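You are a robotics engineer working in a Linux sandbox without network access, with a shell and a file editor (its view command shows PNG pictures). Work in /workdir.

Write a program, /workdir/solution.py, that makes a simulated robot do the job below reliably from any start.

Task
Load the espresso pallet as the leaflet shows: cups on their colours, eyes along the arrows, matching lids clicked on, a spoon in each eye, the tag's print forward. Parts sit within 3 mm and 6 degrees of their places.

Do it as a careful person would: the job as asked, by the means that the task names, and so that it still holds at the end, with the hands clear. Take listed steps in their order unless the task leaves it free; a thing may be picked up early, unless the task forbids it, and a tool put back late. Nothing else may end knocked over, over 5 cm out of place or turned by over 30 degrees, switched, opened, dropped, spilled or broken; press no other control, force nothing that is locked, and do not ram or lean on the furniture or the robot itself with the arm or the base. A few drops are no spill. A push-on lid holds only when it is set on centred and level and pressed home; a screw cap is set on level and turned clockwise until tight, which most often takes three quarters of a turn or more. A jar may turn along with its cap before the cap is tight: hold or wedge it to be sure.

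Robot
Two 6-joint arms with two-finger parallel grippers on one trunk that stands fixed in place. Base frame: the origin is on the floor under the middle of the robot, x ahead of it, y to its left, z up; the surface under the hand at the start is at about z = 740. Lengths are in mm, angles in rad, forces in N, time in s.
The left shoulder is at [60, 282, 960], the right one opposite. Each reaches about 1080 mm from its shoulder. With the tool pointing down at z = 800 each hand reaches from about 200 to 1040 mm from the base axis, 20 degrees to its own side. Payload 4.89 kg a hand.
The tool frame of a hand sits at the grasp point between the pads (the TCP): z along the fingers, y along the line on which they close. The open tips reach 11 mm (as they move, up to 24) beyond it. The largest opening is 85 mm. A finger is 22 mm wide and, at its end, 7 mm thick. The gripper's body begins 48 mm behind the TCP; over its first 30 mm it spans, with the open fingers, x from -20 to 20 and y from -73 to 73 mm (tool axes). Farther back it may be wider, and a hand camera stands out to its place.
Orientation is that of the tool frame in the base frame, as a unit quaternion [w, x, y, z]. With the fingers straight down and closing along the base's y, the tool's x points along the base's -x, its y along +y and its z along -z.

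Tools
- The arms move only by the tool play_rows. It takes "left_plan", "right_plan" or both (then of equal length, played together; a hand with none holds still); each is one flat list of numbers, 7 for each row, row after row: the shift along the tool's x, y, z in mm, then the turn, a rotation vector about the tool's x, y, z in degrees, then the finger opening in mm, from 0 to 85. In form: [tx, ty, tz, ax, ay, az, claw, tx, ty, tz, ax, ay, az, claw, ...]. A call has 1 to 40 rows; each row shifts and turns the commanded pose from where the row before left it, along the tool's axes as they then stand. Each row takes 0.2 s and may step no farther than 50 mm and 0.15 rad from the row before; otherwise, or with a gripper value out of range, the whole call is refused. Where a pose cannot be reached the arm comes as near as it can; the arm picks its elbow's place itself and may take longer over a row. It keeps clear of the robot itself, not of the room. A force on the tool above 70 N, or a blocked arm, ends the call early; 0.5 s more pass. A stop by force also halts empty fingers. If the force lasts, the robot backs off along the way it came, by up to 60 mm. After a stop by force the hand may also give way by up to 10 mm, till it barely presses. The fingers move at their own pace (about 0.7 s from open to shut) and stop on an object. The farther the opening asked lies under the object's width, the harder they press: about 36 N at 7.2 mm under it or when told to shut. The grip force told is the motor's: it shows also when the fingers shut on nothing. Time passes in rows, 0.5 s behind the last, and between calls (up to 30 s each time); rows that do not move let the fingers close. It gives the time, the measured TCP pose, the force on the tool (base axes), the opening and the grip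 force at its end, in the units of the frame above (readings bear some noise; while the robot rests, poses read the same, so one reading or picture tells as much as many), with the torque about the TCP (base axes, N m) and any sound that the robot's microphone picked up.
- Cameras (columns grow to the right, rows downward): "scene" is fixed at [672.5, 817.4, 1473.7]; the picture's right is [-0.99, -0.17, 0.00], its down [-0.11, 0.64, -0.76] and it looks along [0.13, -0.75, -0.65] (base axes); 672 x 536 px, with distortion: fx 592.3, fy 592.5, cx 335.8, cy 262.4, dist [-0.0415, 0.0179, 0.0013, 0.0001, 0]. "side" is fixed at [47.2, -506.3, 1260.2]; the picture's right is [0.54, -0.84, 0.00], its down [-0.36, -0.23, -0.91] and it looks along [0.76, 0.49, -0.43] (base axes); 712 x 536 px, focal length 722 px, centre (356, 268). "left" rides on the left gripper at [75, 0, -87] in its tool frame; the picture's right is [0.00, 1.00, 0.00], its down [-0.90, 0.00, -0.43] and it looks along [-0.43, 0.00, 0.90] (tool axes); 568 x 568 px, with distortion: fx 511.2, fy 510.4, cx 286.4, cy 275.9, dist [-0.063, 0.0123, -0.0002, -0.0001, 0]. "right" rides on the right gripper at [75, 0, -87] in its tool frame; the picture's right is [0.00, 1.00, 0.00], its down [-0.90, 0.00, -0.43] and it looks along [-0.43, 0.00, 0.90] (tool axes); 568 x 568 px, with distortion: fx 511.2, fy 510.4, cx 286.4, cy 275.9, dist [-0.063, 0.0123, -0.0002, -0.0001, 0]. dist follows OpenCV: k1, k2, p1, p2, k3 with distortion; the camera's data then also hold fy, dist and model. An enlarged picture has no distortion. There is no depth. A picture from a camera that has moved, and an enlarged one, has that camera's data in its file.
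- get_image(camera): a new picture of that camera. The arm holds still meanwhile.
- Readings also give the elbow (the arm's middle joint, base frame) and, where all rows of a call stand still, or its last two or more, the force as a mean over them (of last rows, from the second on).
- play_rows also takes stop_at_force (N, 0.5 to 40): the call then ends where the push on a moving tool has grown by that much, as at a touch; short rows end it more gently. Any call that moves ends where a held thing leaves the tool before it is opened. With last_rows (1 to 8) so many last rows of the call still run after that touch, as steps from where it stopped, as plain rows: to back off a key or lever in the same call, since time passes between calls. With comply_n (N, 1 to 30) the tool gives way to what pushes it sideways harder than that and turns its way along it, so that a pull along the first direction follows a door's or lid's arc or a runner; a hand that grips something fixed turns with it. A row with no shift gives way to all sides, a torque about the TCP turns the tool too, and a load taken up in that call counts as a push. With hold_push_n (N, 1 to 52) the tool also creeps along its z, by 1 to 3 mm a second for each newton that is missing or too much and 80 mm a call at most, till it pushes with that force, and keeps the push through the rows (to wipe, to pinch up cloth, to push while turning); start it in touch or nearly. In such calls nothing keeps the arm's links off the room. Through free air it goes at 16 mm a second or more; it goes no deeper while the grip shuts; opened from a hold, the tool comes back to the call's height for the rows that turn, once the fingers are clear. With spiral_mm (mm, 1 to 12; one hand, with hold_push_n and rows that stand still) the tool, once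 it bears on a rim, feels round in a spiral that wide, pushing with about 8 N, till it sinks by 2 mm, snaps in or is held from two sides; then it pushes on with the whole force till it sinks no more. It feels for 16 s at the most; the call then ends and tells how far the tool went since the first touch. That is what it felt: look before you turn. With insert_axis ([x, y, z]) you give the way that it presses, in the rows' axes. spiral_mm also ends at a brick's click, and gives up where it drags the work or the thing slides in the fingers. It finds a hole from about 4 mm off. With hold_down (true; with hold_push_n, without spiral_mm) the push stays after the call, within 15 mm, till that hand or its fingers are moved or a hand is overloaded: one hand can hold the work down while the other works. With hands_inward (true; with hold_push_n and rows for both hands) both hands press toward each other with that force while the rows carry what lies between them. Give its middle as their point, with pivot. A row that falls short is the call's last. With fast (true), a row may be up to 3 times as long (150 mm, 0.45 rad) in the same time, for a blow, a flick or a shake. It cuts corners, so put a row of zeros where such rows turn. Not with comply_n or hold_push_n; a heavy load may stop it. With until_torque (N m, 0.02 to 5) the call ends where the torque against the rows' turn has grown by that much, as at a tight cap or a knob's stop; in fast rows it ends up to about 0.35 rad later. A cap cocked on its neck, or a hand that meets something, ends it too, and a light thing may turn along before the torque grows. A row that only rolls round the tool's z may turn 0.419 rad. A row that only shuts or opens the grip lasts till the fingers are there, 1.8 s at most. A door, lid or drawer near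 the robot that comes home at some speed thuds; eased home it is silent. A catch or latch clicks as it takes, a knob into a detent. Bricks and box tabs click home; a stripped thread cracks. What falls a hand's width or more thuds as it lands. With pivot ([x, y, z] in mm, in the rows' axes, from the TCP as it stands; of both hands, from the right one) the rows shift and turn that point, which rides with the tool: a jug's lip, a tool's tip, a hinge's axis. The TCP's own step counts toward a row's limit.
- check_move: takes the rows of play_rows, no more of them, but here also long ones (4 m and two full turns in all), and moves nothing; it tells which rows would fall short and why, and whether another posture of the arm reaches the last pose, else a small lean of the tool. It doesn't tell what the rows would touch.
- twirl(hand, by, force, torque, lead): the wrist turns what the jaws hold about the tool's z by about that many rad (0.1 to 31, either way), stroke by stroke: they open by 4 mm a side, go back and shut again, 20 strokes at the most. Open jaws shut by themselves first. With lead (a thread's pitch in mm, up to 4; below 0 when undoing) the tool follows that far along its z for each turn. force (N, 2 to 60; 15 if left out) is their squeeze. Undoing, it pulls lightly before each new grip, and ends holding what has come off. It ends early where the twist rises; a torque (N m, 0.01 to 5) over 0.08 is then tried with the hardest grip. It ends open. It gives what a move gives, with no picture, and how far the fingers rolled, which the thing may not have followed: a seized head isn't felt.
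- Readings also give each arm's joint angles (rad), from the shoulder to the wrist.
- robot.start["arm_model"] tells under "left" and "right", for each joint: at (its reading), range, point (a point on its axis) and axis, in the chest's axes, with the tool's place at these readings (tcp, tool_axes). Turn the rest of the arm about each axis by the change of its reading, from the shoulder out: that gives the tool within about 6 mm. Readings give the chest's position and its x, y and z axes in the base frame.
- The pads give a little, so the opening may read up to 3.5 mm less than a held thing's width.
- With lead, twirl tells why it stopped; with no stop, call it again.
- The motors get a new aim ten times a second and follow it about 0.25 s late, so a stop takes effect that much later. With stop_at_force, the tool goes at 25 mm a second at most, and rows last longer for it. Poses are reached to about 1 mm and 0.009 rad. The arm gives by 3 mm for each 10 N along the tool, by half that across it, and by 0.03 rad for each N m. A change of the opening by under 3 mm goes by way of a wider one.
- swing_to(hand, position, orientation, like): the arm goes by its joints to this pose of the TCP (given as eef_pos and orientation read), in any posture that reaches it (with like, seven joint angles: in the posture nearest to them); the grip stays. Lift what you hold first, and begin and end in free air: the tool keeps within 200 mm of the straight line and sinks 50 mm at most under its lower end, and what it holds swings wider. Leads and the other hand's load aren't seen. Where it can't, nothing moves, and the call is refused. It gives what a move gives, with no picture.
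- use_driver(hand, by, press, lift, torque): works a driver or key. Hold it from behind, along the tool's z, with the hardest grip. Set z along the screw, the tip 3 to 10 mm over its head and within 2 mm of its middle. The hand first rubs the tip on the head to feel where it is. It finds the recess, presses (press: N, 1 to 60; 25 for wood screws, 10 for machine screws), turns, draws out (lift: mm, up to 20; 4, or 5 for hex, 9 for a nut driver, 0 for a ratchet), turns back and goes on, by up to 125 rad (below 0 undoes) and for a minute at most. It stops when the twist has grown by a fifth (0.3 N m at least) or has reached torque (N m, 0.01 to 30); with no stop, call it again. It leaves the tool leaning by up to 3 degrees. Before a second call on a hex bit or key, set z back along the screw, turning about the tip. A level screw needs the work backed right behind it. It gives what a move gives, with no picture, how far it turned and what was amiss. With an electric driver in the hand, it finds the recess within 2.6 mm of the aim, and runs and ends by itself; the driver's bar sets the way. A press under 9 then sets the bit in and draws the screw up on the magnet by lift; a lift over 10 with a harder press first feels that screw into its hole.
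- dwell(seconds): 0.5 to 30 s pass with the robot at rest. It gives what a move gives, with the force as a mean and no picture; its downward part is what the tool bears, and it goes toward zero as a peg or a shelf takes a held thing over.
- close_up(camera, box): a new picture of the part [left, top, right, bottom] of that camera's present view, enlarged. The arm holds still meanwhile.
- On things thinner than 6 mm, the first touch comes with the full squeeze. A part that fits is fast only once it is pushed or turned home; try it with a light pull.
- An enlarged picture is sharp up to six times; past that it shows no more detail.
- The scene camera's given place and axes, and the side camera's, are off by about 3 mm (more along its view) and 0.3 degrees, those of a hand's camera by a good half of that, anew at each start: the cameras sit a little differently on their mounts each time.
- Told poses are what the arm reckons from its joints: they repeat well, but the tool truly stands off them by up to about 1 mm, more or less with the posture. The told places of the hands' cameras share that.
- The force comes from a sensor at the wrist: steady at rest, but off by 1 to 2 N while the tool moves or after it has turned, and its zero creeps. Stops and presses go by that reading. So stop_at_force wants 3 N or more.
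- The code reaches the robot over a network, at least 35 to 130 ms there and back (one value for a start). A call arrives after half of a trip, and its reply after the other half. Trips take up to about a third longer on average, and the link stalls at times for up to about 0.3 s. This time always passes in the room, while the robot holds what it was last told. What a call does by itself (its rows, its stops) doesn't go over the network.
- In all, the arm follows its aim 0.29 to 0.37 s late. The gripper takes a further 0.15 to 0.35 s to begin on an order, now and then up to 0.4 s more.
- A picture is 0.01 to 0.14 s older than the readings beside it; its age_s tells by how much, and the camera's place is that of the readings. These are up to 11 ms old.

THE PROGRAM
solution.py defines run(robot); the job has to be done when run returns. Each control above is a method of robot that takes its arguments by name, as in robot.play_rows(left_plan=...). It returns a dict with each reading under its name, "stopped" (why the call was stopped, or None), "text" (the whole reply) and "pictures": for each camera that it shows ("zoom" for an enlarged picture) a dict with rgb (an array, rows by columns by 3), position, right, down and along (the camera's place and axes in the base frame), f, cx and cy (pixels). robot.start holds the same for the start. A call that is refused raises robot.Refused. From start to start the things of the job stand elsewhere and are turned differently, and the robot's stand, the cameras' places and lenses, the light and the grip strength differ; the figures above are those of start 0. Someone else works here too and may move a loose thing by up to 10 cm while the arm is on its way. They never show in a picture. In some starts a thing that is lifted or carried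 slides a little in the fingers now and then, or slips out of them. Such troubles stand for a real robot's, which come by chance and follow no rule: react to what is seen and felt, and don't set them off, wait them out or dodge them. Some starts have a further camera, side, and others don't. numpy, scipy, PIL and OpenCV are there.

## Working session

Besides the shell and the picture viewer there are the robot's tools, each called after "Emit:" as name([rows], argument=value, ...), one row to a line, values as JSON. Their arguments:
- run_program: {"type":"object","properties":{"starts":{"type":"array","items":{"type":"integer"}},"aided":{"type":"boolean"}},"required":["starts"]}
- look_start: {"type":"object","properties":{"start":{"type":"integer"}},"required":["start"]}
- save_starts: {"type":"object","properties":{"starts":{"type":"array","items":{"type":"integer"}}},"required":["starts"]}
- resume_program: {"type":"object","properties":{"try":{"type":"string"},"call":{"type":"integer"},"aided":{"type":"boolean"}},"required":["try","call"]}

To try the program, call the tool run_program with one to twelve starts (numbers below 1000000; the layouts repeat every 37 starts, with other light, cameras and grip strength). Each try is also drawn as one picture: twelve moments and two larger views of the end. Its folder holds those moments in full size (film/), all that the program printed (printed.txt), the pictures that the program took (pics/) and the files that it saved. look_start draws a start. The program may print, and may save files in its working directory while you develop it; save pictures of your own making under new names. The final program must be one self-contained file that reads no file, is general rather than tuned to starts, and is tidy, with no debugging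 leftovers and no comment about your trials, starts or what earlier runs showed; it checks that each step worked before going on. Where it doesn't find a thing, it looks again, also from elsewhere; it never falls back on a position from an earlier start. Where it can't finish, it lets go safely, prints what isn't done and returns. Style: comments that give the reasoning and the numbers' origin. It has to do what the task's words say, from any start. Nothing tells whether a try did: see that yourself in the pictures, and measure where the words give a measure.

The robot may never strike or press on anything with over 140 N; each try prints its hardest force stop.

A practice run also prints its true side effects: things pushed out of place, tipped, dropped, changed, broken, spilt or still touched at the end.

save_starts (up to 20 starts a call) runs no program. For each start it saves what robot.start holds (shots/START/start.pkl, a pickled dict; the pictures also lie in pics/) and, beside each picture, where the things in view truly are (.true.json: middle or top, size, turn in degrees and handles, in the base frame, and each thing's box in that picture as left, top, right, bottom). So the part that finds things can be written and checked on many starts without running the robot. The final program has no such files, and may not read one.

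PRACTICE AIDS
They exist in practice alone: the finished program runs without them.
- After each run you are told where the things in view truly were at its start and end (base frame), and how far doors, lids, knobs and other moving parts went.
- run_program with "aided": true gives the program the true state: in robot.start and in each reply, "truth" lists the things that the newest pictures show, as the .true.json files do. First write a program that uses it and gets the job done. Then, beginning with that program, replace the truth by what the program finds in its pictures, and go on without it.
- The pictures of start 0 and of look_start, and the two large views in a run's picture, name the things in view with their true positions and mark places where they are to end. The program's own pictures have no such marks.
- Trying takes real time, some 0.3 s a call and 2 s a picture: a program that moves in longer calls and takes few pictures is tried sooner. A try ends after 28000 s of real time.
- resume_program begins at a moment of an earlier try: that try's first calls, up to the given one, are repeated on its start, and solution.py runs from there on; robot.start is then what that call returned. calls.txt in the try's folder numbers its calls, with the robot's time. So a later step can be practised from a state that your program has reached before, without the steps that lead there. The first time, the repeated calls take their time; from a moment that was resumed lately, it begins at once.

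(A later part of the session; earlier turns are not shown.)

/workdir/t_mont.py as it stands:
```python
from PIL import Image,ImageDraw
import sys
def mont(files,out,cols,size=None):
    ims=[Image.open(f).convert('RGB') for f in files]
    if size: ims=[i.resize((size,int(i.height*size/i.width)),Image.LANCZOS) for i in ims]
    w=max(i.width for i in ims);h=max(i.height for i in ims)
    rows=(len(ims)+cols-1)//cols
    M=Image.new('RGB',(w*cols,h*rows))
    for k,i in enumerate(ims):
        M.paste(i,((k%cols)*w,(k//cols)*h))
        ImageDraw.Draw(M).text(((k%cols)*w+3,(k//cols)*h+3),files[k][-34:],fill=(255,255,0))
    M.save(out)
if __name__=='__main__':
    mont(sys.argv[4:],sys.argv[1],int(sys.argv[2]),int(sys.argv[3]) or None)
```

View /workdir/v/a.png

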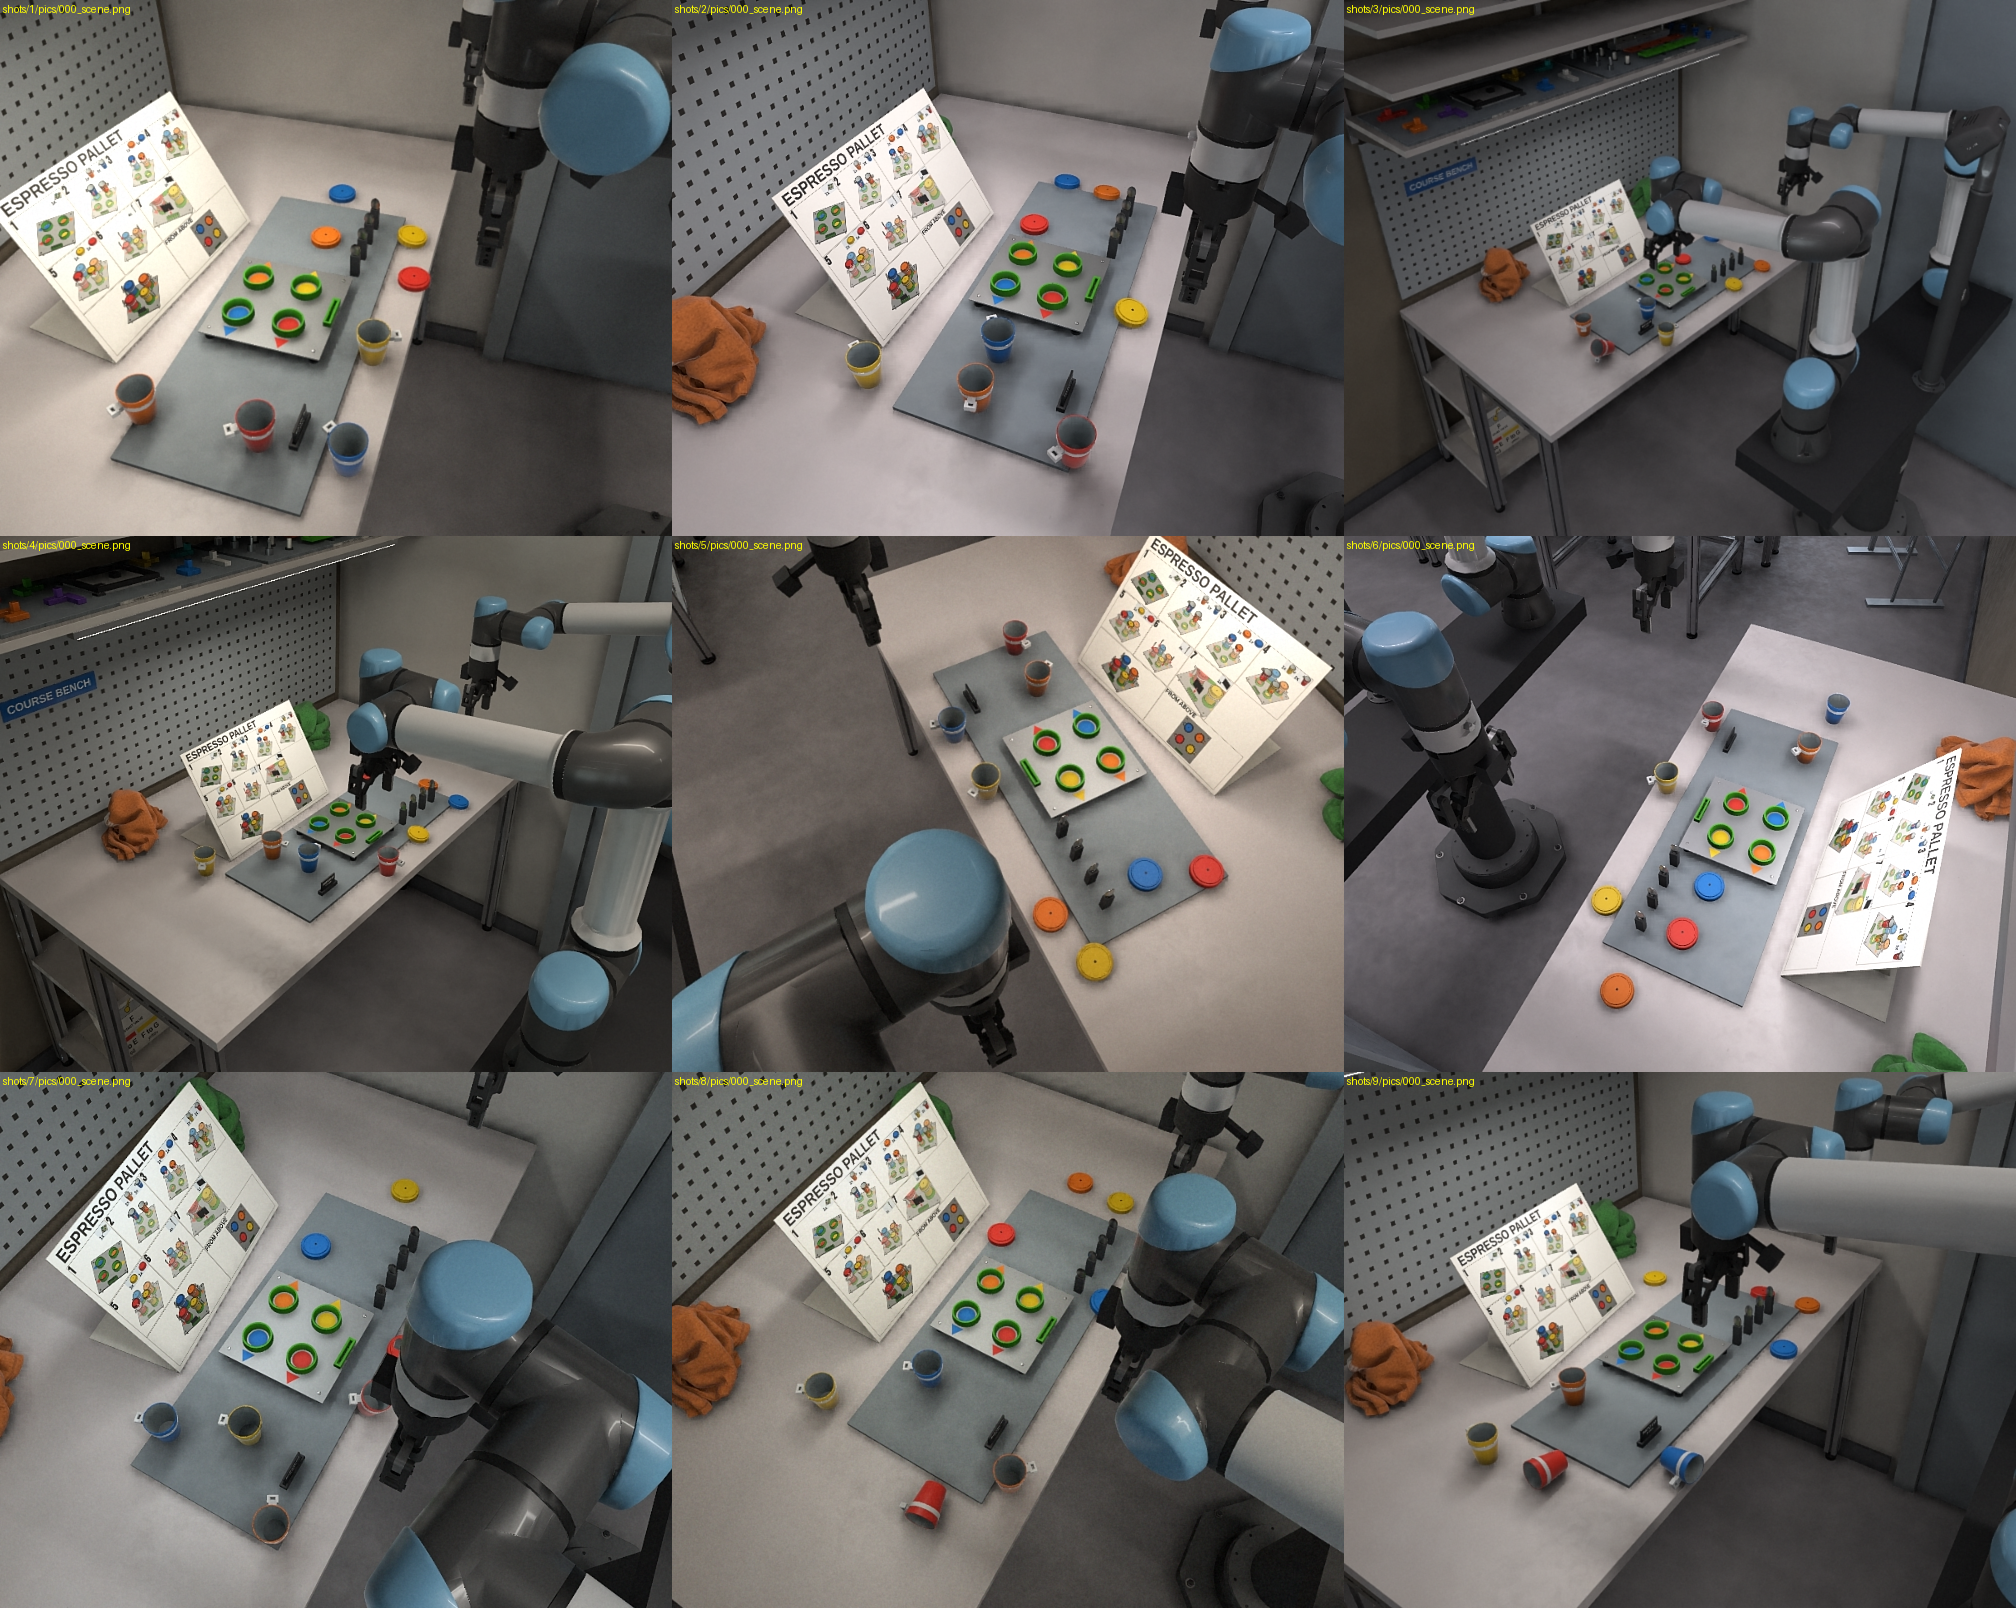

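```bash
cd /workdir; cat > t_list2.py <<'E'
import json,glob,pickle,numpy as np
import matplotlib
E
python3 -c "import matplotlib" ; cat > t_list2.py <<'E'
import json,glob,pickle,numpy as np
for s in range(37):
    th={}
    for c in ['scene','right','left','side']:
        try: j=json.load(open(f'shots/{s}/pics/000_{c}.true.json'))
        except: continue
        for t in j['things']:
            th[(t['name'],tuple(t['centre']))]=t
    d=pickle.load(open(f'shots/{s}/start.pkl','rb'))
    tag=[t for (n,_),t in th.items() if n=='batch tag'][0]
    b=np.array(tag['centre'])+[100,-220,0]; b[2]=0
    print(s,'S' if 'side' in d['pictures'] else '-',b[:2].astype(int),tag['yaw'],end=' | ')
    for nm in ['espresso cup','espresso lid']:
        print(' '.join(f"{','.join(str(int(x)) for x in (np.array(t['centre'])-b))}"+(f"y{int(t['yaw'])}" if nm.endswith('cup') else '')+(f"T{t['tilt']}" if t['tilt'] else '') for (n,_),t in th.items() if n==nm),end=' | ')
    print()
E
python3 t_list2.py
```

```text
0 S [800  15] -90.0 | -3,383,771y-79 -203,144,754y127T83 188,293,771y163 84,226,779y136 | -165,-318,751T8 91,-296,755 219,-297,747 -151,-58,753T12 | 
1 S [850  15] -90.0 | -171,240,771y-32 135,266,779y62 -42,255,779y37 -171,44,771y-156 | 14,-384,747 -2,-214,755 -193,-152,747 -166,-272,751T8 | 
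2 S [800  65] -90.0 | 33,175,779y-52 21,288,779y102 -135,319,779y60 211,295,771y-32 | 75,-352,752T10 -23,-340,754T14 90,-165,755 -155,10,752T10 | 
3 S [800 115] -90.0 | -46,167,779y1 36,361,771y140 -85,390,765y112T57 -182,203,771y-96 | 104,-342,753T13 -154,-319,752T9 82,-154,755 -151,-160,753T12 | 
4 S [800  15] -90.0 | -12,180,779y-83 87,203,779y-160 -179,66,771y-176 181,361,771y127 | -153,-324,752T9 -33,-350,752T10 147,-267,754T13 -150,-110,753T12 | 
5 S [900 115] -90.0 | -174,168,771y161 45,192,779y26 52,305,779y-78 -172,14,771y-154 | 6,-266,755 -175,-251,747 106,-311,755 -150,-355,751T8 | 
6 S [850  15] -90.0 | 106,423,771y97 73,246,779y-126 -165,253,771y-98 -190,37,771y-136 | 0,-150,755 -72,-401,747 -9,-260,755 -173,-257,747 | 
7 S [800 -35] -90.0 | 125,261,779y18 -118,306,779y-61 -156,63,776y35T14 3,201,779y16 | 86,-194,755 -152,-220,753T11 -167,-63,751T8 -7,-420,747 | 
8 S [800  15] -90.0 | 68,191,779y29 -167,273,771y-135 -61,383,759y13T83 207,319,771y29 | -146,-126,754T14 50,-413,747 124,-177,755 -58,-402,747 | 
9 S [800  65] -90.0 | -191,262,759y86T83 90,220,779y53 2,389,759y-6T83 125,415,771y-9 | -180,-170,747 -146,-365,747 -33,-349,752T11 235,-272,747 | 
10 S [850 -35] -90.0 | -84,396,771y-110 110,301,779y-80 -169,79,771y133 17,158,779y-105 | -81,-333,755 124,-320,754T13 98,-216,755 -163,-134,752T9 | 
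11 S [800  15] -90.0 | 25,156,779y-8 92,391,759y163T83 -125,364,771y55 196,293,771y-114 | -196,-190,747 -16,-409,747 129,-158,755 87,-318,755 | 
12 S [800 -35] -90.0 | 40,194,779y19 185,342,760y-32T83 -14,327,779y98 -121,324,779y-142 | -174,-176,747 -36,-344,753T12 88,-299,755 -153,-13,753T11 | 
13 S [800  15] -90.0 | -13,384,771y91 -24,192,779y-122 99,156,779y146 243,267,771y165 | 133,-303,755 -152,-241,753T11 44,-375,747 -151,-57,753T12 | 
14 S [800 115] -90.0 | -185,136,771y84 214,260,759y75T83 -88,314,779y166 28,179,779y-14 | -150,-380,747 67,-153,755 71,-347,753T11 -157,-19,752T10 | 
15 S [800 -35] -90.0 | -29,165,779y-180 193,336,771y-40 -166,92,771y85 -27,352,771y-112 | -149,-308,753T12 -152,-111,753T11 106,-220,755 -10,-327,755 | 
16 S [800 115] -90.0 | -29,165,779y-180 117,308,779y146 -102,398,764y104T58 46,177,779y90 | 93,-299,755 38,-417,747 -98,-352,752T10 -173,-250,747 | 
17 S [800  65] -90.0 | -99,406,771y166 30,229,779y-155 259,290,771y136 128,202,779y5 | 34,-252,755 269,-301,747 90,-165,755 -156,33,752T10 | 
18 S [800 115] -90.0 | -174,98,771y160 58,297,779y-170 -59,313,779y12 -162,288,771y75 | 120,-287,755 -175,-275,747 45,-171,755 79,-379,747 | 
19 S [800  15] -90.0 | -176,254,771y-104 -191,131,759y-110T83 24,273,779y-164 86,165,779y-180 | 92,-162,755 -149,-284,753T12 -177,-150,747 -149,32,753T12 | 
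20 S [900 -85] -90.0 | -192,169,759y85T83 -44,243,779y-85 106,169,779y85 33,379,771y29 | 99,-400,747 -157,-161,752T10 -105,-346,753T12 50,-171,755 | 
21 S [800 -85] -90.0 | 63,396,759y172T83 91,186,779y172 -81,317,779y-88 218,287,771y133 | 25,-190,755 73,-392,747 -164,76,751T9 119,-157,755 | 
22 S [800  15] -90.0 | -31,196,779y157 70,262,779y-69 -25,324,779y26 78,170,779y-94 | 136,-316,753T12 33,-299,755 -147,-40,754T13 -106,-358,752T9 | 
23 S [850  65] -90.0 | -30,239,779y31 79,180,779y-66 -26,396,759y1T83 -200,213,771y-92 | 7,-303,755 -149,-117,753T12 -11,-163,755 -139,-362,751T8 | 
24 S [850  65] -90.0 | -40,283,779y96 75,317,779y135 -189,190,771y125 121,188,779y-88 | 7,-295,755 -153,-96,753T11 2,-184,755 -28,-406,747 | 
25 S [800  65] -90.0 | -159,255,771y8 120,299,779y-174 -172,159,771y58 -199,44,771y-130 | 82,-351,752T10 220,-281,747 80,-203,755 -19,-300,755 | 
26 S [850 -35] -90.0 | -175,113,771y-127 129,303,779y123 -59,326,779y-77 60,168,779y-15 | 76,-313,755 -103,-346,753T12 78,-188,755 -171,-155,747 | 
27 S [800 115] -90.0 | -191,120,771y123 98,315,779y-72 -172,14,771y-154 -25,186,779y34 | 121,-275,755 -21,-348,753T11 -22,-224,755 -161,-384,747 | 
28 S [800  15] -90.0 | -167,89,771y-86 -167,231,771y145 -57,309,779y148 82,201,779y97 | -194,-34,747 91,-346,753T12 -83,-355,752T9 -165,-139,751T8 | 
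29 S [850 -35] -90.0 | -145,-68,779y174 222,346,771y-50 -114,326,779y99 57,337,779y74 | 6,-255,755 -175,-244,747 -1,-162,755 -119,-343,752T11 | 
30 S [800  15] -90.0 | -174,260,771y-52 -7,420,771y50 196,345,760y94T83 118,190,779y55 | 109,-318,755 -139,-158,755 90,-165,755 -155,-298,752T10 | 
31 S [800 -85] -90.0 | 159,385,771y-30 -177,182,771y66 -20,333,779y106 87,186,779y121 | 151,-259,753T11 60,-194,755 124,-391,747 -200,-116,747 | 
32 S [800  15] -90.0 | -29,165,779y-180 -171,84,771y114 10,319,779y-162 97,204,779y99 | 12,-279,755 -125,-395,747 -26,-405,747 -182,-232,747 | 
33 S [800 115] -90.0 | -134,307,779y-171 127,315,779y12 -40,385,771y-178 -27,251,779y22 | -5,-416,747 -17,-197,755 111,-161,755 -146,-285,754T14 | 
34 S [800  15] -90.0 | 30,186,779y108 267,313,771y-115 -173,310,771y-172 0,286,779y4 | -42,-392,747 -15,-197,755 149,-298,753T12 -194,-244,747 | 
35 S [850 -85] -90.0 | 31,376,771y76 -179,52,771y108 5,252,779y92 173,348,771y158 | 152,-283,753T11 40,-277,755 90,-165,755 -91,-349,752T11 | 
36 S [800  15] -90.0 | -198,46,766y-96T84 156,340,771y-113 -188,219,771y99 -21,162,779y149 | 160,-258,752T9 32,-415,747 -123,-365,751T8 19,-156,755 | Traceback (most recent call last):
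  File "<string>", line 1, in <module>
    import matplotlib
ModuleNotFoundError: No module named 'matplotlib'
```

```bash
cd /workdir; mkdir -p dev; cat > dev/base0.py <<'E'
import numpy as np, cv2, pickle
from scipy.spatial.transform import Rotation as Rot
def q2R(q): return Rot.from_quat([q[1],q[2],q[3],q[0]]).as_matrix()
def R2q(R):
    q=Rot.from_matrix(R).as_quat(); return [q[3],q[0],q[1],q[2]]
def rv(v): return Rot.from_rotvec(v).as_matrix()
DOWN=np.diag([-1.,1,-1])
def Rz(a): return rv([0,0,np.radians(a)])
def Ry(a): return rv([0,np.radians(a),0])
def Rx(a): return rv([np.radians(a),0,0])
class B:
    def __init__(s,robot):
        s.r=robot; s.last=robot.start; s.w={'left':85,'right':85}; s.n=0
    def pose(s,h): return np.array(s.last[h+'_eef_pos']),q2R(s.last[h+'_orientation'])
    def rows(s,h,wps,w=None,step=40,rstep=0.13):
        p,R=s.pose(h); out=[]
        if w is None: w=s.w[h]
        for P,Q in wps:
            P=np.array(P,float)
            r=Rot.from_matrix(R.T@Q).as_rotvec()
            n=int(max(1,np.ceil(np.linalg.norm(P-p)/step),np.ceil(np.linalg.norm(r)/rstep)))
            d=(P-p)/n
            for i in range(n):
                out.append(list(R.T@d)+list(np.degrees(r/n))+[w]); R=R@rv(r/n)
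            p=P
        return out
    def move(s,h,P,Q,w=None,step=40,**k):
        rows=s.rows(h,[(P,Q)],w,step)
        if w is not None: s.w[h]=w
        for i in range(0,len(rows),40):
            s.last=s.r.play_rows(**{h+'_plan':[float(x) for r in rows[i:i+40] for x in r]},**k)
            if s.last['stopped']: print('stopped',s.last['stopped']); break
        return s.last
    def save(s,name,rep):
        pickle.dump({k:v for k,v in rep.items()},open(name+'.pkl','wb'))
    def pic(s,cam,name,box=None):
        rep=s.r.get_image(camera=cam) if box is None else s.r.close_up(camera=cam,box=box)
        s.save(name,rep)
        return rep
E
cat dev/base0.py > solution.py; cat >> solution.py <<'E'
def run(robot):
    import time,os
    print(os.getcwd(),os.listdir('.'))
    b=B(robot)
    t=time.time()
    r=b.move('left',[680,30,1020],Ry(-28)@DOWN)
    print(r['text']); print(r.keys(), r['pictures'].keys(),time.time()-t)
    r=b.pic('left','a'); print(r['text'],r.keys(),time.time()-t)
    for i,bx in enumerate([[60,40,310,290],[260,40,510,290],[60,230,310,480],[260,230,510,480]]):
        r=b.pic('left','z%d'%i,bx)
    print(r['text'],{k:(v if k!='rgb' else v.shape) for k,v in r['pictures']['zoom'].items()},time.time()-t)
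    b.move('left',[760,15,930],DOWN)
    b.pic('left','pal')
    b.pic('left','palz',[130,130,430,430])
    b.move('left',[620,235,850],Ry(-30)@DOWN)
    b.pic('left','tag')
    b.move('left',[800,398,900],DOWN)
    b.pic('left','cup')
    b.move('left',[600,159,900],DOWN)
    b.pic('left','cup2')
    b.move('right',[715,-215,900],DOWN)
    b.pic('right','sp')
    b.move('right',[640,-300,860],DOWN)
    b.pic('right','lid')
    print(robot.check_move(left_plan=[-500,0,0,0,0,0,85]))
    print(time.time()-t)
E
```

```text
(no output)
```

Emit:
run_program(starts=[0])

```text
start 0: the program ran to its end; ended at 15 s after 20 calls; force stops 0; side effects: none; picture: runs/003_start0/film.png
truly, at the start (base frame, mm): espresso cup middle [797.0, 398.0, 771.0], turned -79.0 degrees; tasting spoon middle [715.0, -115.0, 787.0], turned -90.0 degrees; espresso cup middle [597.0, 159.0, 754.0], turned 127.0 degrees; tasting spoon middle [715.0, -165.0, 787.0], turned -90.0 degrees; espresso cup middle [988.0, 308.0, 771.0], turned 163.0 degrees; tasting spoon middle [715.0, -215.0, 787.0], turned -90.0 degrees; espresso cup middle [884.0, 241.0, 779.0], turned 136.0 degrees; tasting spoon middle [715.0, -265.0, 787.0], turned -90.0 degrees; batch tag middle [700.0, 235.0, 766.0], turned -90.0 degrees; espresso lid middle [635.0, -303.0, 751.0], turned 93.0 degrees; espresso lid middle [891.0, -281.0, 755.0], turned -3.0 degrees; espresso lid middle [1019.0, -282.0, 747.0], turned -57.0 degrees; espresso lid middle [649.0, -43.0, 753.0], turned 170.0 degrees; espresso pallet middle [815.0, 15.0, 765.0], turned -90.0 degrees; cup set board middle [800.0, 15.0, 768.0], turned -90.0 degrees
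truly, at the end (base frame, mm): espresso cup middle [797.0, 398.0, 771.0], turned -79.0 degrees; tasting spoon middle [715.0, -115.0, 787.0], turned -90.0 degrees; espresso cup middle [597.0, 159.0, 754.0], turned 127.0 degrees; tasting spoon middle [715.0, -165.0, 787.0], turned -90.0 degrees; espresso cup middle [988.0, 308.0, 771.0], turned 163.0 degrees; tasting spoon middle [715.0, -215.0, 787.0], turned -90.0 degrees; espresso cup middle [884.0, 241.0, 779.0], turned 136.0 degrees; tasting spoon middle [715.0, -265.0, 787.0], turned -90.0 degrees; batch tag middle [700.0, 235.0, 766.0], turned -90.0 degrees; espresso lid middle [635.0, -303.0, 751.0], turned 93.0 degrees; espresso lid middle [891.0, -281.0, 755.0], turned -3.0 degrees; espresso lid middle [1019.0, -282.0, 747.0], turned -57.0 degrees; espresso lid middle [649.0, -43.0, 753.0], turned 170.0 degrees; espresso pallet middle [815.0, 15.0, 765.0], turned -90.0 degrees; cup set board middle [800.0, 15.0, 768.0], turned -90.0 degrees
/workdir/runs/003_start0 ['.link', 'solution.py', 'printed.txt', 'pics']
t: 2.4
left_eef_pos: [679.8, 29.7, 1020.5]
left_orientation: [0.241, -0.001, 0.971, 0.0]
left_wrist_force: [0.1, 0.0, 0.6]
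left_wrist_torque: [0.0, 0.06, 0.0]
left_width: 85.1
left_grasp_force: 0.0
left_joint angles: [0.445, 0.426, 0.0, 1.553, 2.426, 1.775, 0.401]
left_elbow: [215.1, 338.0, 1346.9]
right_eef_pos: [663.5, -330.5, 1000.5]
right_orientation: [0.0, 0.0, 1.0, 0.0]
right_wrist_force: [0.1, -0.2, -0.3]
right_wrist_torque: [0.04, 0.01, 0.0]
right_width: 85.1
right_grasp_force: 0.0
right_joint angles: [-0.073, 0.295, 0.0, 1.597, 1.892, 1.571, -0.073]
right_elbow: [183.9, -422.0, 1367.1]
left joints allow a turn about the tool's z of: [3.316, -2.618]
chest position: [0.2, -0.2, 959.9]
chest axes: [[1.0, -0.0001, 0.0], [0.0001, 1.0, 0.0001], [0.0, -0.0001, 1.0]]
dict_keys(['stopped', 'text', 't', 'left_eef_pos', 'left_orientation', 'left_wrist_force', 'left_wrist_torque', 'left_width', 'left_grasp_force', 'left_joint angles', 'left_elbow', 'right_eef_pos', 'right_orientation', 'right_wrist_force', 'right_wrist_torque', 'right_width', 'right_grasp_force', 'right_joint angles', 'right_elbow', "left joints allow a turn about the tool's z of", 'chest position', 'chest axes', 'pictures']) dict_keys([]) 1.882460355758667
taken dict_keys(['stopped', 'text', 'taken', 'pictures']) 3.5957040786743164
2.22 times; it has an f, cx and cy of its own {'position': array([ 573. ,   29.6, 1062.5]), 'right': array([-0.0012,  1.    , -0.0027]), 'down': array([0.5943, 0.0029, 0.8042]), 'along': array([ 8.042e-01, -6.000e-04, -5.943e-01]), 'f': 1136.4, 'cx': 59.4, 'cy': 103.3, 'age_s': 0.032, 'rgb': (568, 568, 3)} 7.180924654006958
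{'stopped': None, 'text': 'left hand would fall short: row 1 (row 1: joint 3 at its end (1 is at the shoulder); short by 172.0 mm and 0.0 rad; no clear posture reaches the last pose from here)', 'left hand would fall short': 'row 1 (row 1: joint 3 at its end (1 is at the shoulder); short by 172.0 mm and 0.0 rad; no clear posture reaches the last pose from here)', 'pictures': {}}
27.07012939453125
```

```bash
cd /workdir/runs/003_start0; ls . pics film; cat calls.txt | cut -c1-200; cd /workdir; python3 t_mont.py v/a.png 2 850 runs/003_start0/pics/*zoom.png
```

```text
.:
a.pkl
calls.txt
cup.pkl
cup2.pkl
film
film.png
lid.pkl
pal.pkl
palz.pkl
pics
printed.txt
solution.py
sp.pkl
tag.pkl
z0.pkl
z1.pkl
z2.pkl
z3.pkl

film:
00_0s.png
01_0s.png
02_7s.png
03_7s.png
04_7s.png
05_7s.png
06_13s.png
07_13s.png
08_13s.png
09_13s.png
10_15s.png
11_15s.png

pics:
000_left.json
000_left.png
000_right.json
000_right.png
000_scene.json
000_scene.png
000_side.json
000_side.png
002_left.json
002_left.png
003_zoom.json
003_zoom.png
004_zoom.json
004_zoom.png
005_zoom.json
005_zoom.png
006_zoom.json
006_zoom.png
008_left.json
008_left.png
009_zoom.json
009_zoom.png
012_left.json
012_left.png
014_left.json
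014_left.png
016_left.json
016_left.png
019_right.json
019_right.png
021_right.json
021_right.png
1 2.4 s play_rows
2 2.4 s get_image
3 2.5 s close_up
4 2.6 s close_up
5 2.6 s close_up
6 2.7 s close_up
7 4.2 s play_rows
8 4.3 s get_image
9 4.4 s close_up
10 6.8 s play_rows
11 6.8 s get_image
12 9.0 s play_rows
13 9.0 s get_image
14 11.4 s play_rows
15 11.4 s get_image
16 13.2 s play_rows
17 13.2 s get_image
18 14.8 s play_rows
19 14.9 s get_image
20 14.9 s check_move
```

View /workdir/runs/003_start0/film.png

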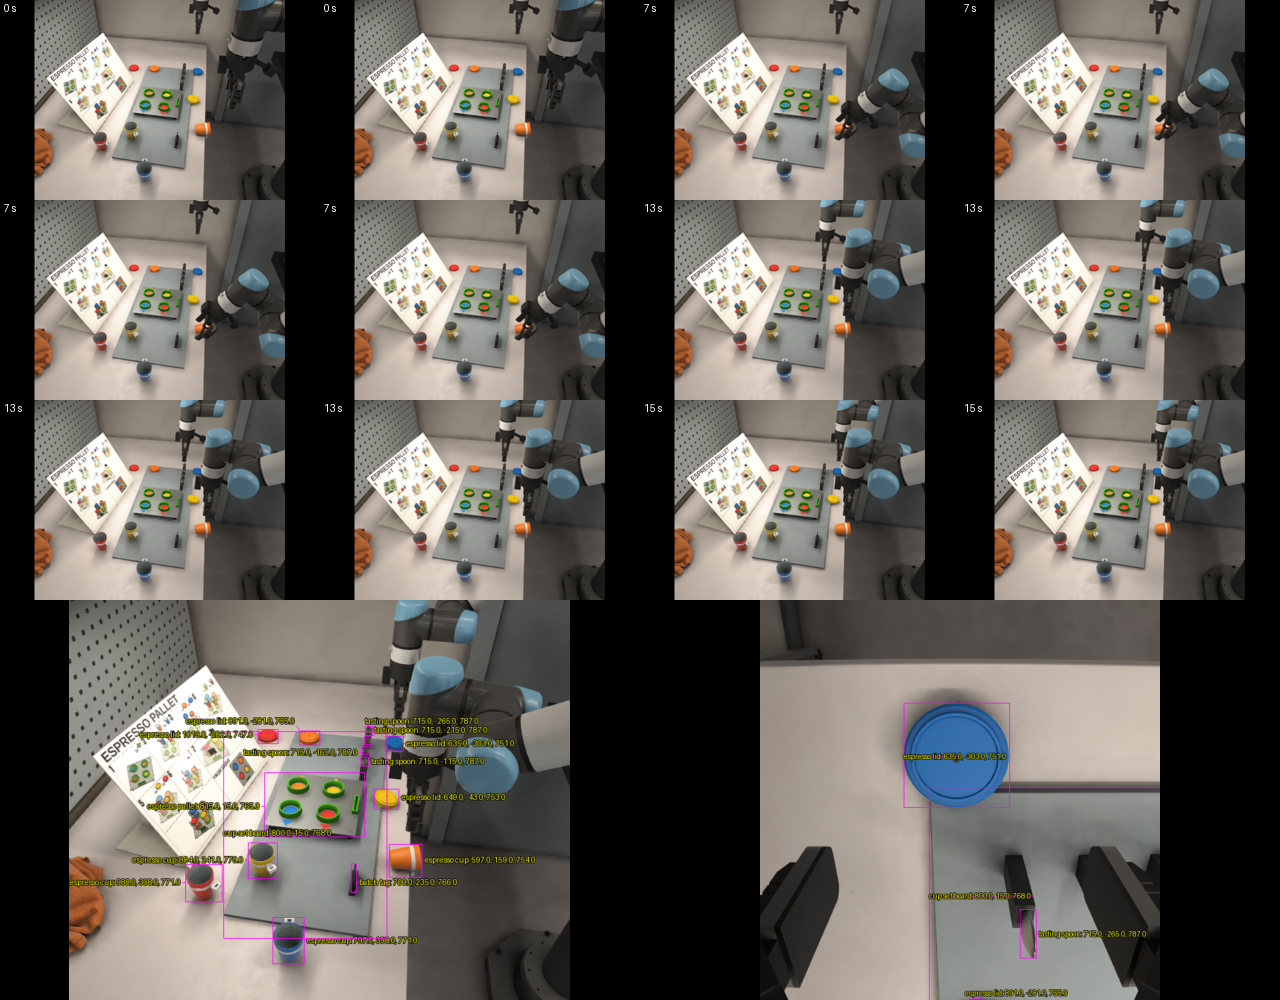

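```bash
cd /workdir; P=runs/003_start0/pics; python3 -c "
from PIL import Image
import glob
for f in ['002_left','003_zoom','004_zoom','005_zoom','006_zoom']:
    Image.open('$P/'+f+'.png').rotate(180).save('v/r_'+f+'.png')
"; python3 t_mont.py v/a.png 2 800 v/r_006_zoom.png v/r_005_zoom.png v/r_004_zoom.png v/r_003_zoom.png; python3 t_mont.py v/b.png 3 0 $P/008_left.png $P/009_zoom.png $P/012_left.png $P/014_left.png $P/016_left.png $P/019_right.png
```

```text
(no output)
```

View /workdir/v/a.png

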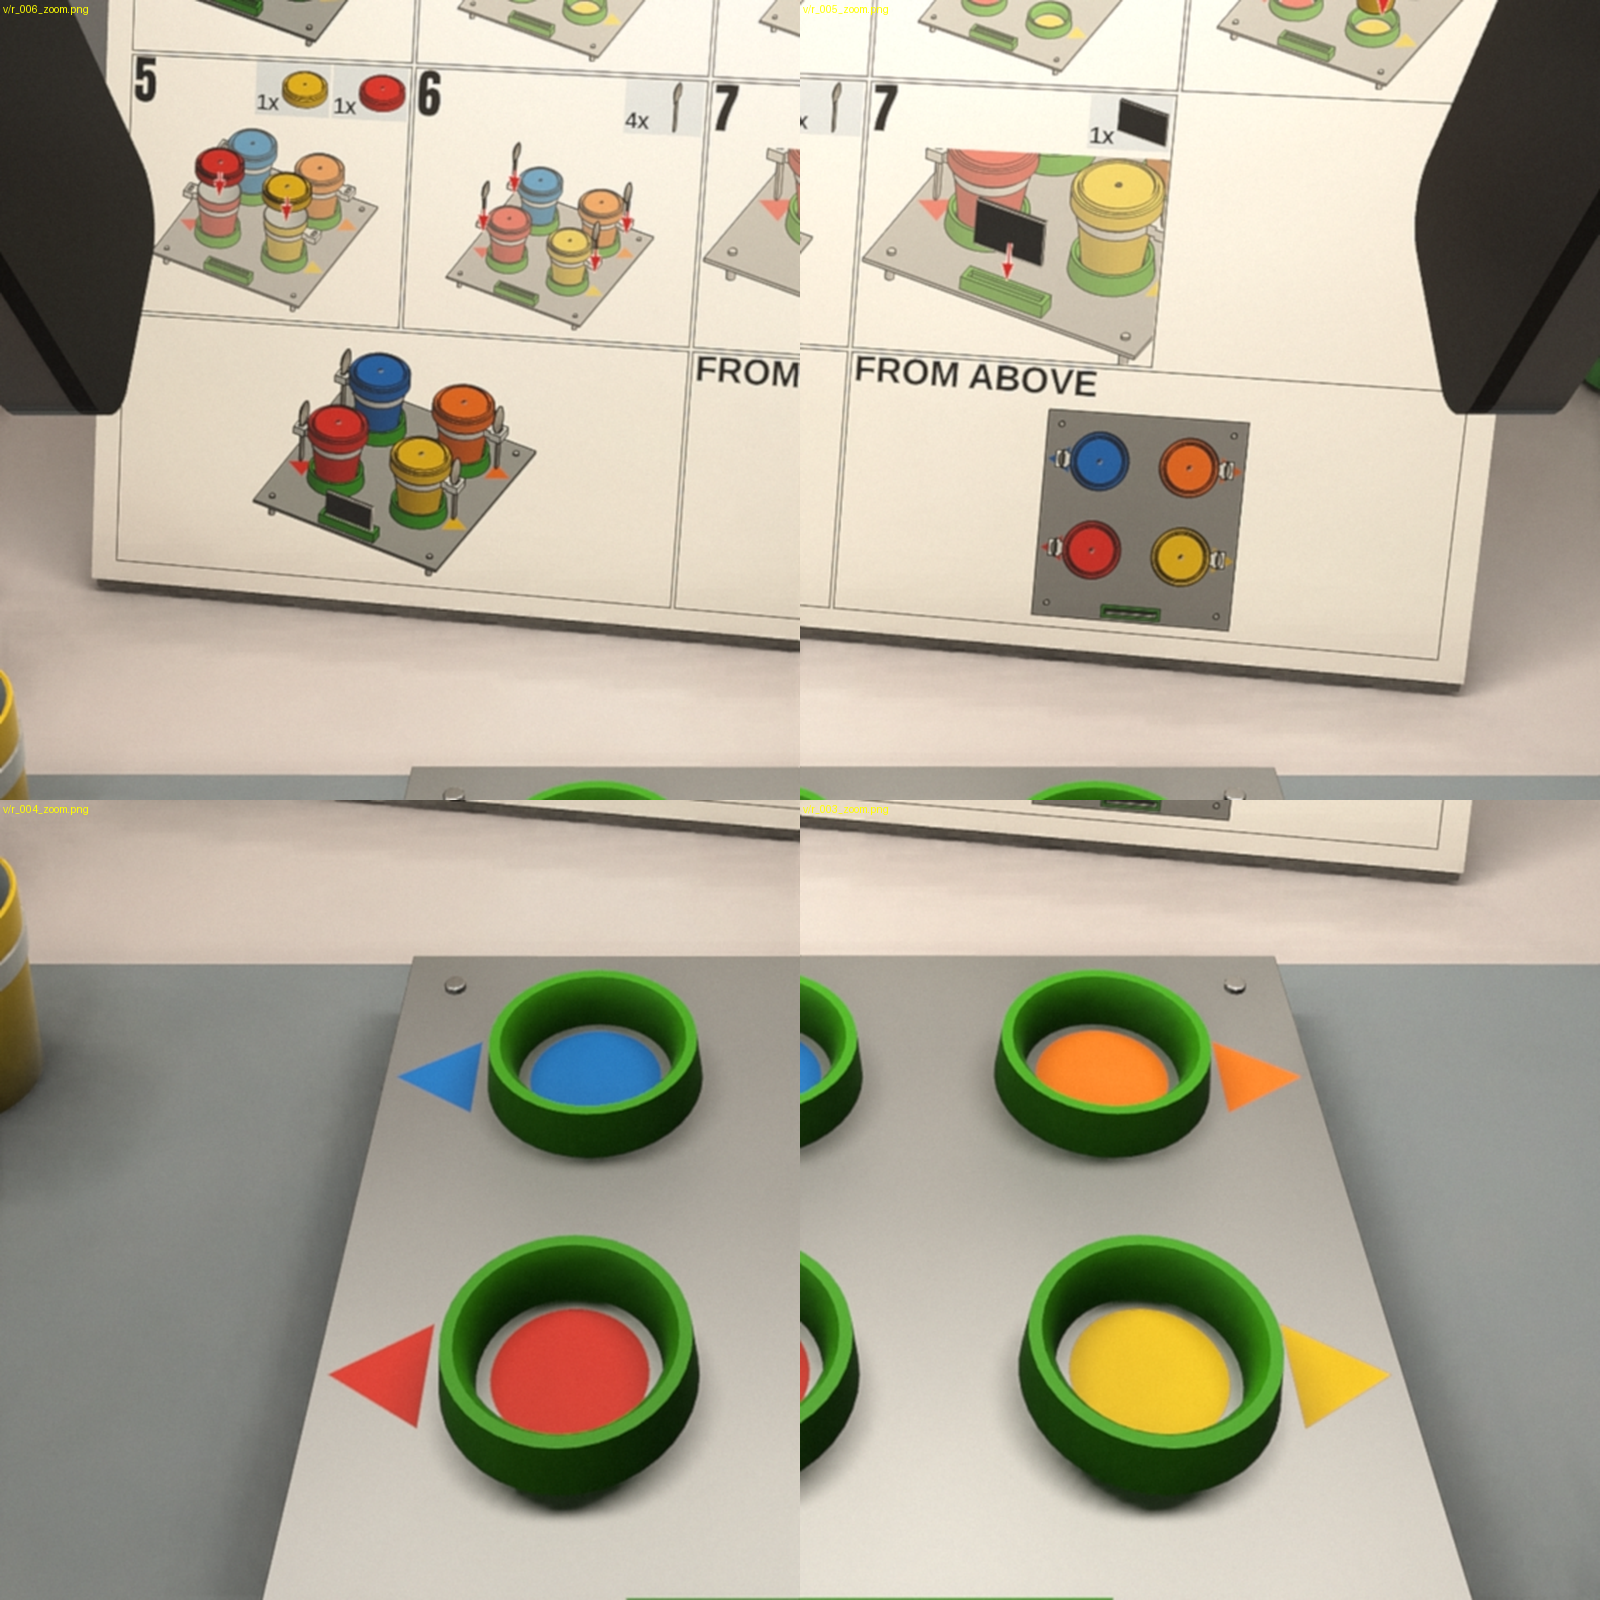

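View /workdir/v/b.png

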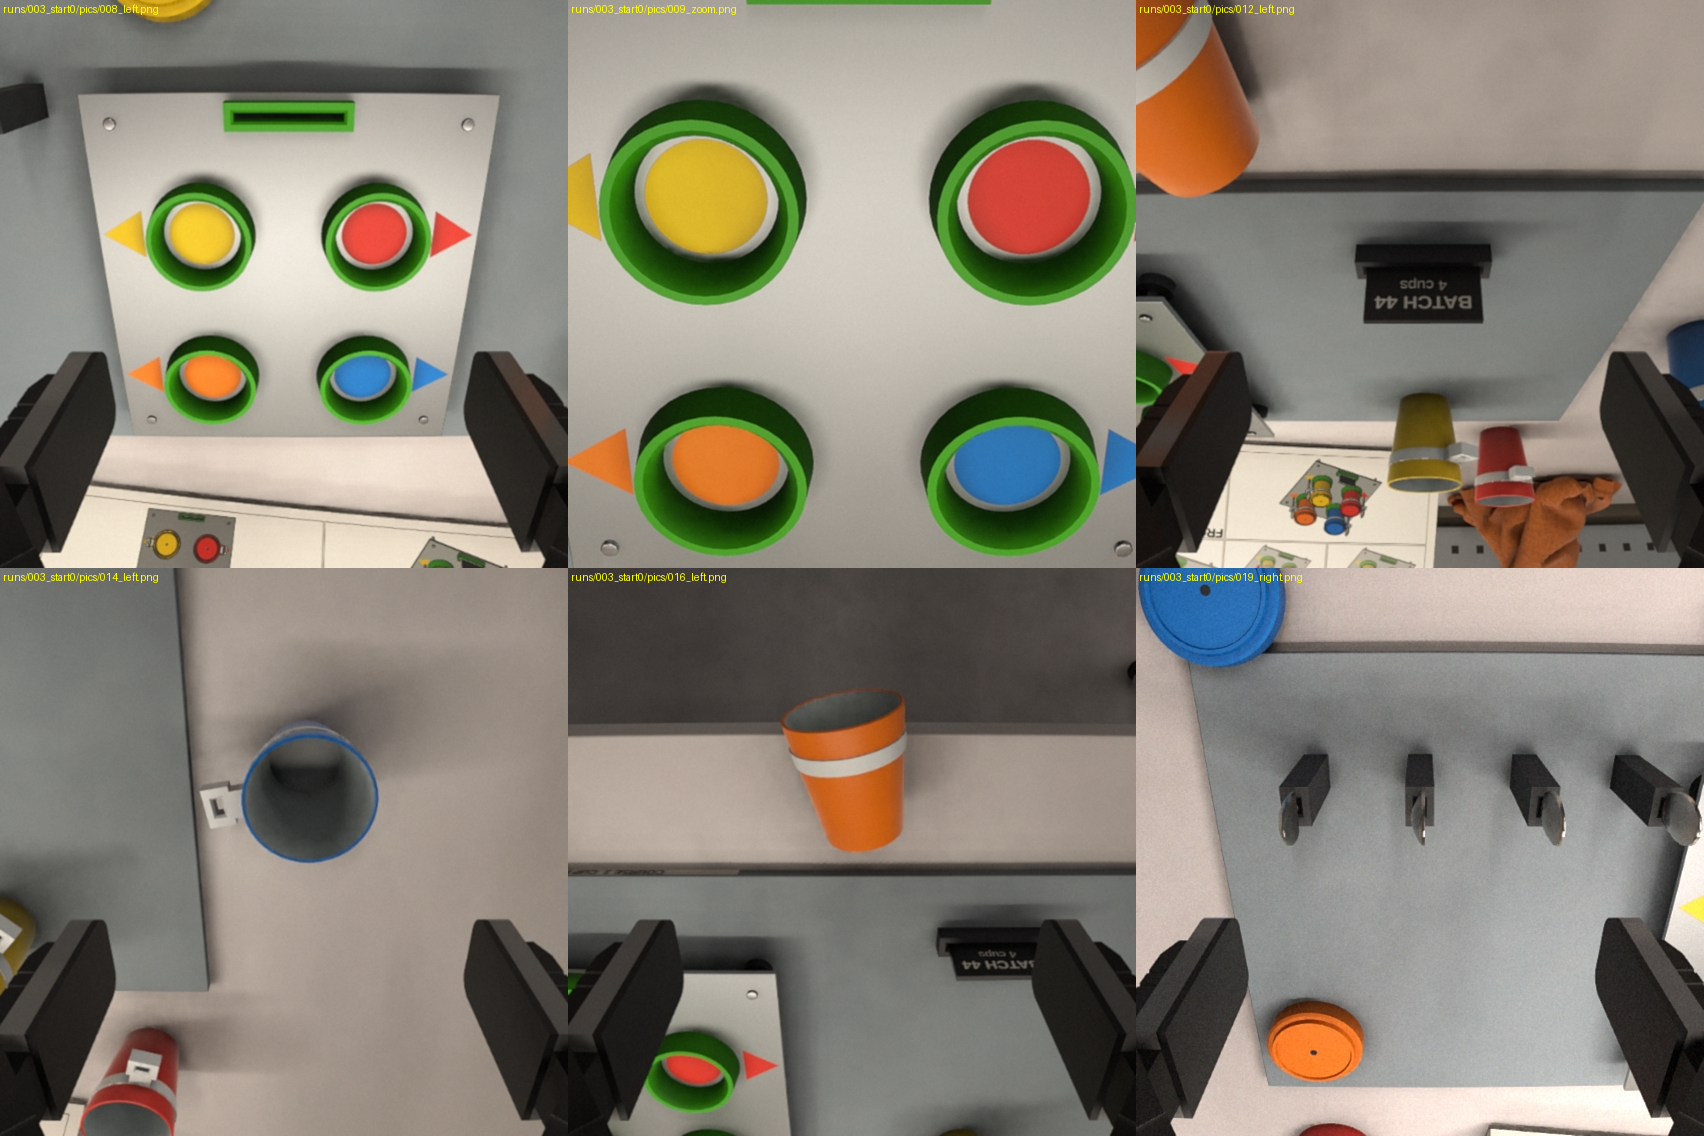

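```bash
cd /workdir; cat >> dev/base0.py <<'E'
def proj(c,P):
    P=np.atleast_2d(P)-c['position']
    z=P@c['along']; x=P@c['right']/z; y=P@c['down']/z
    if 'dist' in c:
        k1,k2,p1,p2,k3=c['dist']; r2=x*x+y*y; k=1+k1*r2+k2*r2*r2+k3*r2**3
        x,y=x*k+2*p1*x*y+p2*(r2+2*x*x), y*k+p1*(r2+2*y*y)+2*p2*x*y
    return np.stack([c['f']*x+c['cx'],c.get('fy',c['f'])*y+c['cy']],-1)
CAMP=np.array([75,0,-87.]); CAMZ=np.array([-.43,0,.903])
def look(b,h,T,R,dist,size,name,off=0):
    T=np.array(T,float)
    d=rv([0,np.radians(off),0])@CAMZ
    P=T-R@(CAMP+d*dist)
    r=b.move(h,P,R)
    p,Q=b.pose(h)
    if np.linalg.norm(p-P)>3: print(name,'short',p,P)
    c=dict(position=p+Q@CAMP,right=Q@[0,1,0],down=Q@[-.903,0,-.43],along=Q@CAMZ,f=511.2,cx=286.4,cy=275.9)
    u=proj(c,T)[0]; s=max(48,size/2/dist*511)
    return b.pic(h,name,[int(max(0,u[0]-s)),int(max(0,u[1]-s)),int(min(568,u[0]+s)),int(min(568,u[1]+s))])
E
cat dev/base0.py > solution.py; cat >> solution.py <<'E'
def run(robot):
    b=B(robot)
    b.pic('side','leafs',[320,70,560,290])
    b.move('right',[600,-330,1050],DOWN)
    look(b,'left',[1130,90,930],Ry(-50)@DOWN,450,260,'leaf1')
    look(b,'left',[1130,-70,930],Ry(-50)@DOWN,450,260,'leaf2')
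    b.move('left',[650,300,1000],DOWN)
    # cup: blue at 797,398; yaw -79
    T=[799,389,780]
    look(b,'left',T,Ry(25)@DOWN,200,100,'cup_a')
    look(b,'left',T,Ry(0)@DOWN,200,100,'cup_b')
    look(b,'left',T,Ry(-40)@DOWN,240,100,'cup_c')
    look(b,'left',[800,365,790],Rz(11)@Ry(-55)@DOWN,230,100,'cup_d')
    b.move('left',[700,300,950],DOWN)
    look(b,'left',[803,363,790],Ry(25)@DOWN,170,40,'eye_a')
    look(b,'left',[803,363,790],Rz(60)@Ry(-10)@DOWN,200,50,'eye_b')
    b.move('left',[650,250,950],DOWN)
    look(b,'left',[700,235,766],Ry(-40)@DOWN,240,80,'tag_a')
    look(b,'left',[700,235,766],Ry(25)@DOWN,180,80,'tag_b')
    look(b,'left',[700,235,766],Rz(-70)@Ry(-10)@DOWN,220,80,'tag_c')
    b.move('left',[650,150,950],DOWN)
    look(b,'left',[725,15,775],Ry(25)@DOWN,180,90,'slot_a')
    look(b,'left',[725,15,775],Ry(-20)@DOWN,200,90,'slot_b')
    look(b,'left',[815,15,775],Ry(20)@DOWN,300,260,'pal_a')
    look(b,'left',[760,15,770],Ry(-45)@DOWN,330,260,'pal_b')
    b.move('left',[550,300,1000],DOWN)
    T=[715,-265,795]
    look(b,'right',T,Ry(25)@DOWN,180,60,'sp_a')
    look(b,'right',T,Ry(-45)@DOWN,240,90,'sp_b')
    b.move('right',[650,-330,950],DOWN)
    look(b,'right',T,Rz(80)@Ry(-45)@DOWN,240,90,'sp_c')
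    b.move('right',[700,-330,950],DOWN)
    T=[891,-281,755]
    look(b,'right',T,Ry(10)@DOWN,190,80,'lid_a')
    look(b,'right',T,Rz(10)@Ry(-35)@DOWN,330,80,'lid_b')
    b.move('right',[650,-330,950],DOWN)
    T=[635,-303,751]
    look(b,'right',T,Rz(30)@Ry(-55)@DOWN,220,80,'lid_c')
    # gripper seen by the other hand
    b.move('right',[600,-300,1000],DOWN)
    b.move('left',[700,100,1000],Rz(90)@DOWN)
    look(b,'right',[700,100,1060],Rz(90)@Ry(-65)@DOWN,420,320,'grip_a')
    b.move('left',[700,100,1000],Rz(90)@DOWN,w=0)
    look(b,'right',[700,100,1060],Rz(90)@Ry(-65)@DOWN,420,320,'grip_b')
    b.pic('left','closed')
    b.move('left',[700,100,1000],Rz(90)@DOWN,w=55)
    look(b,'right',[700,100,1060],Rz(90)@Ry(-65)@DOWN,420,320,'grip_c')
    b.pic('left','w55')
    b.move('left',[700,100,1000],DOWN,w=55)
    look(b,'right',[700,100,1060],Rz(90)@Ry(-65)@DOWN,420,320,'grip_d')
E
```

```text
(no output)
```

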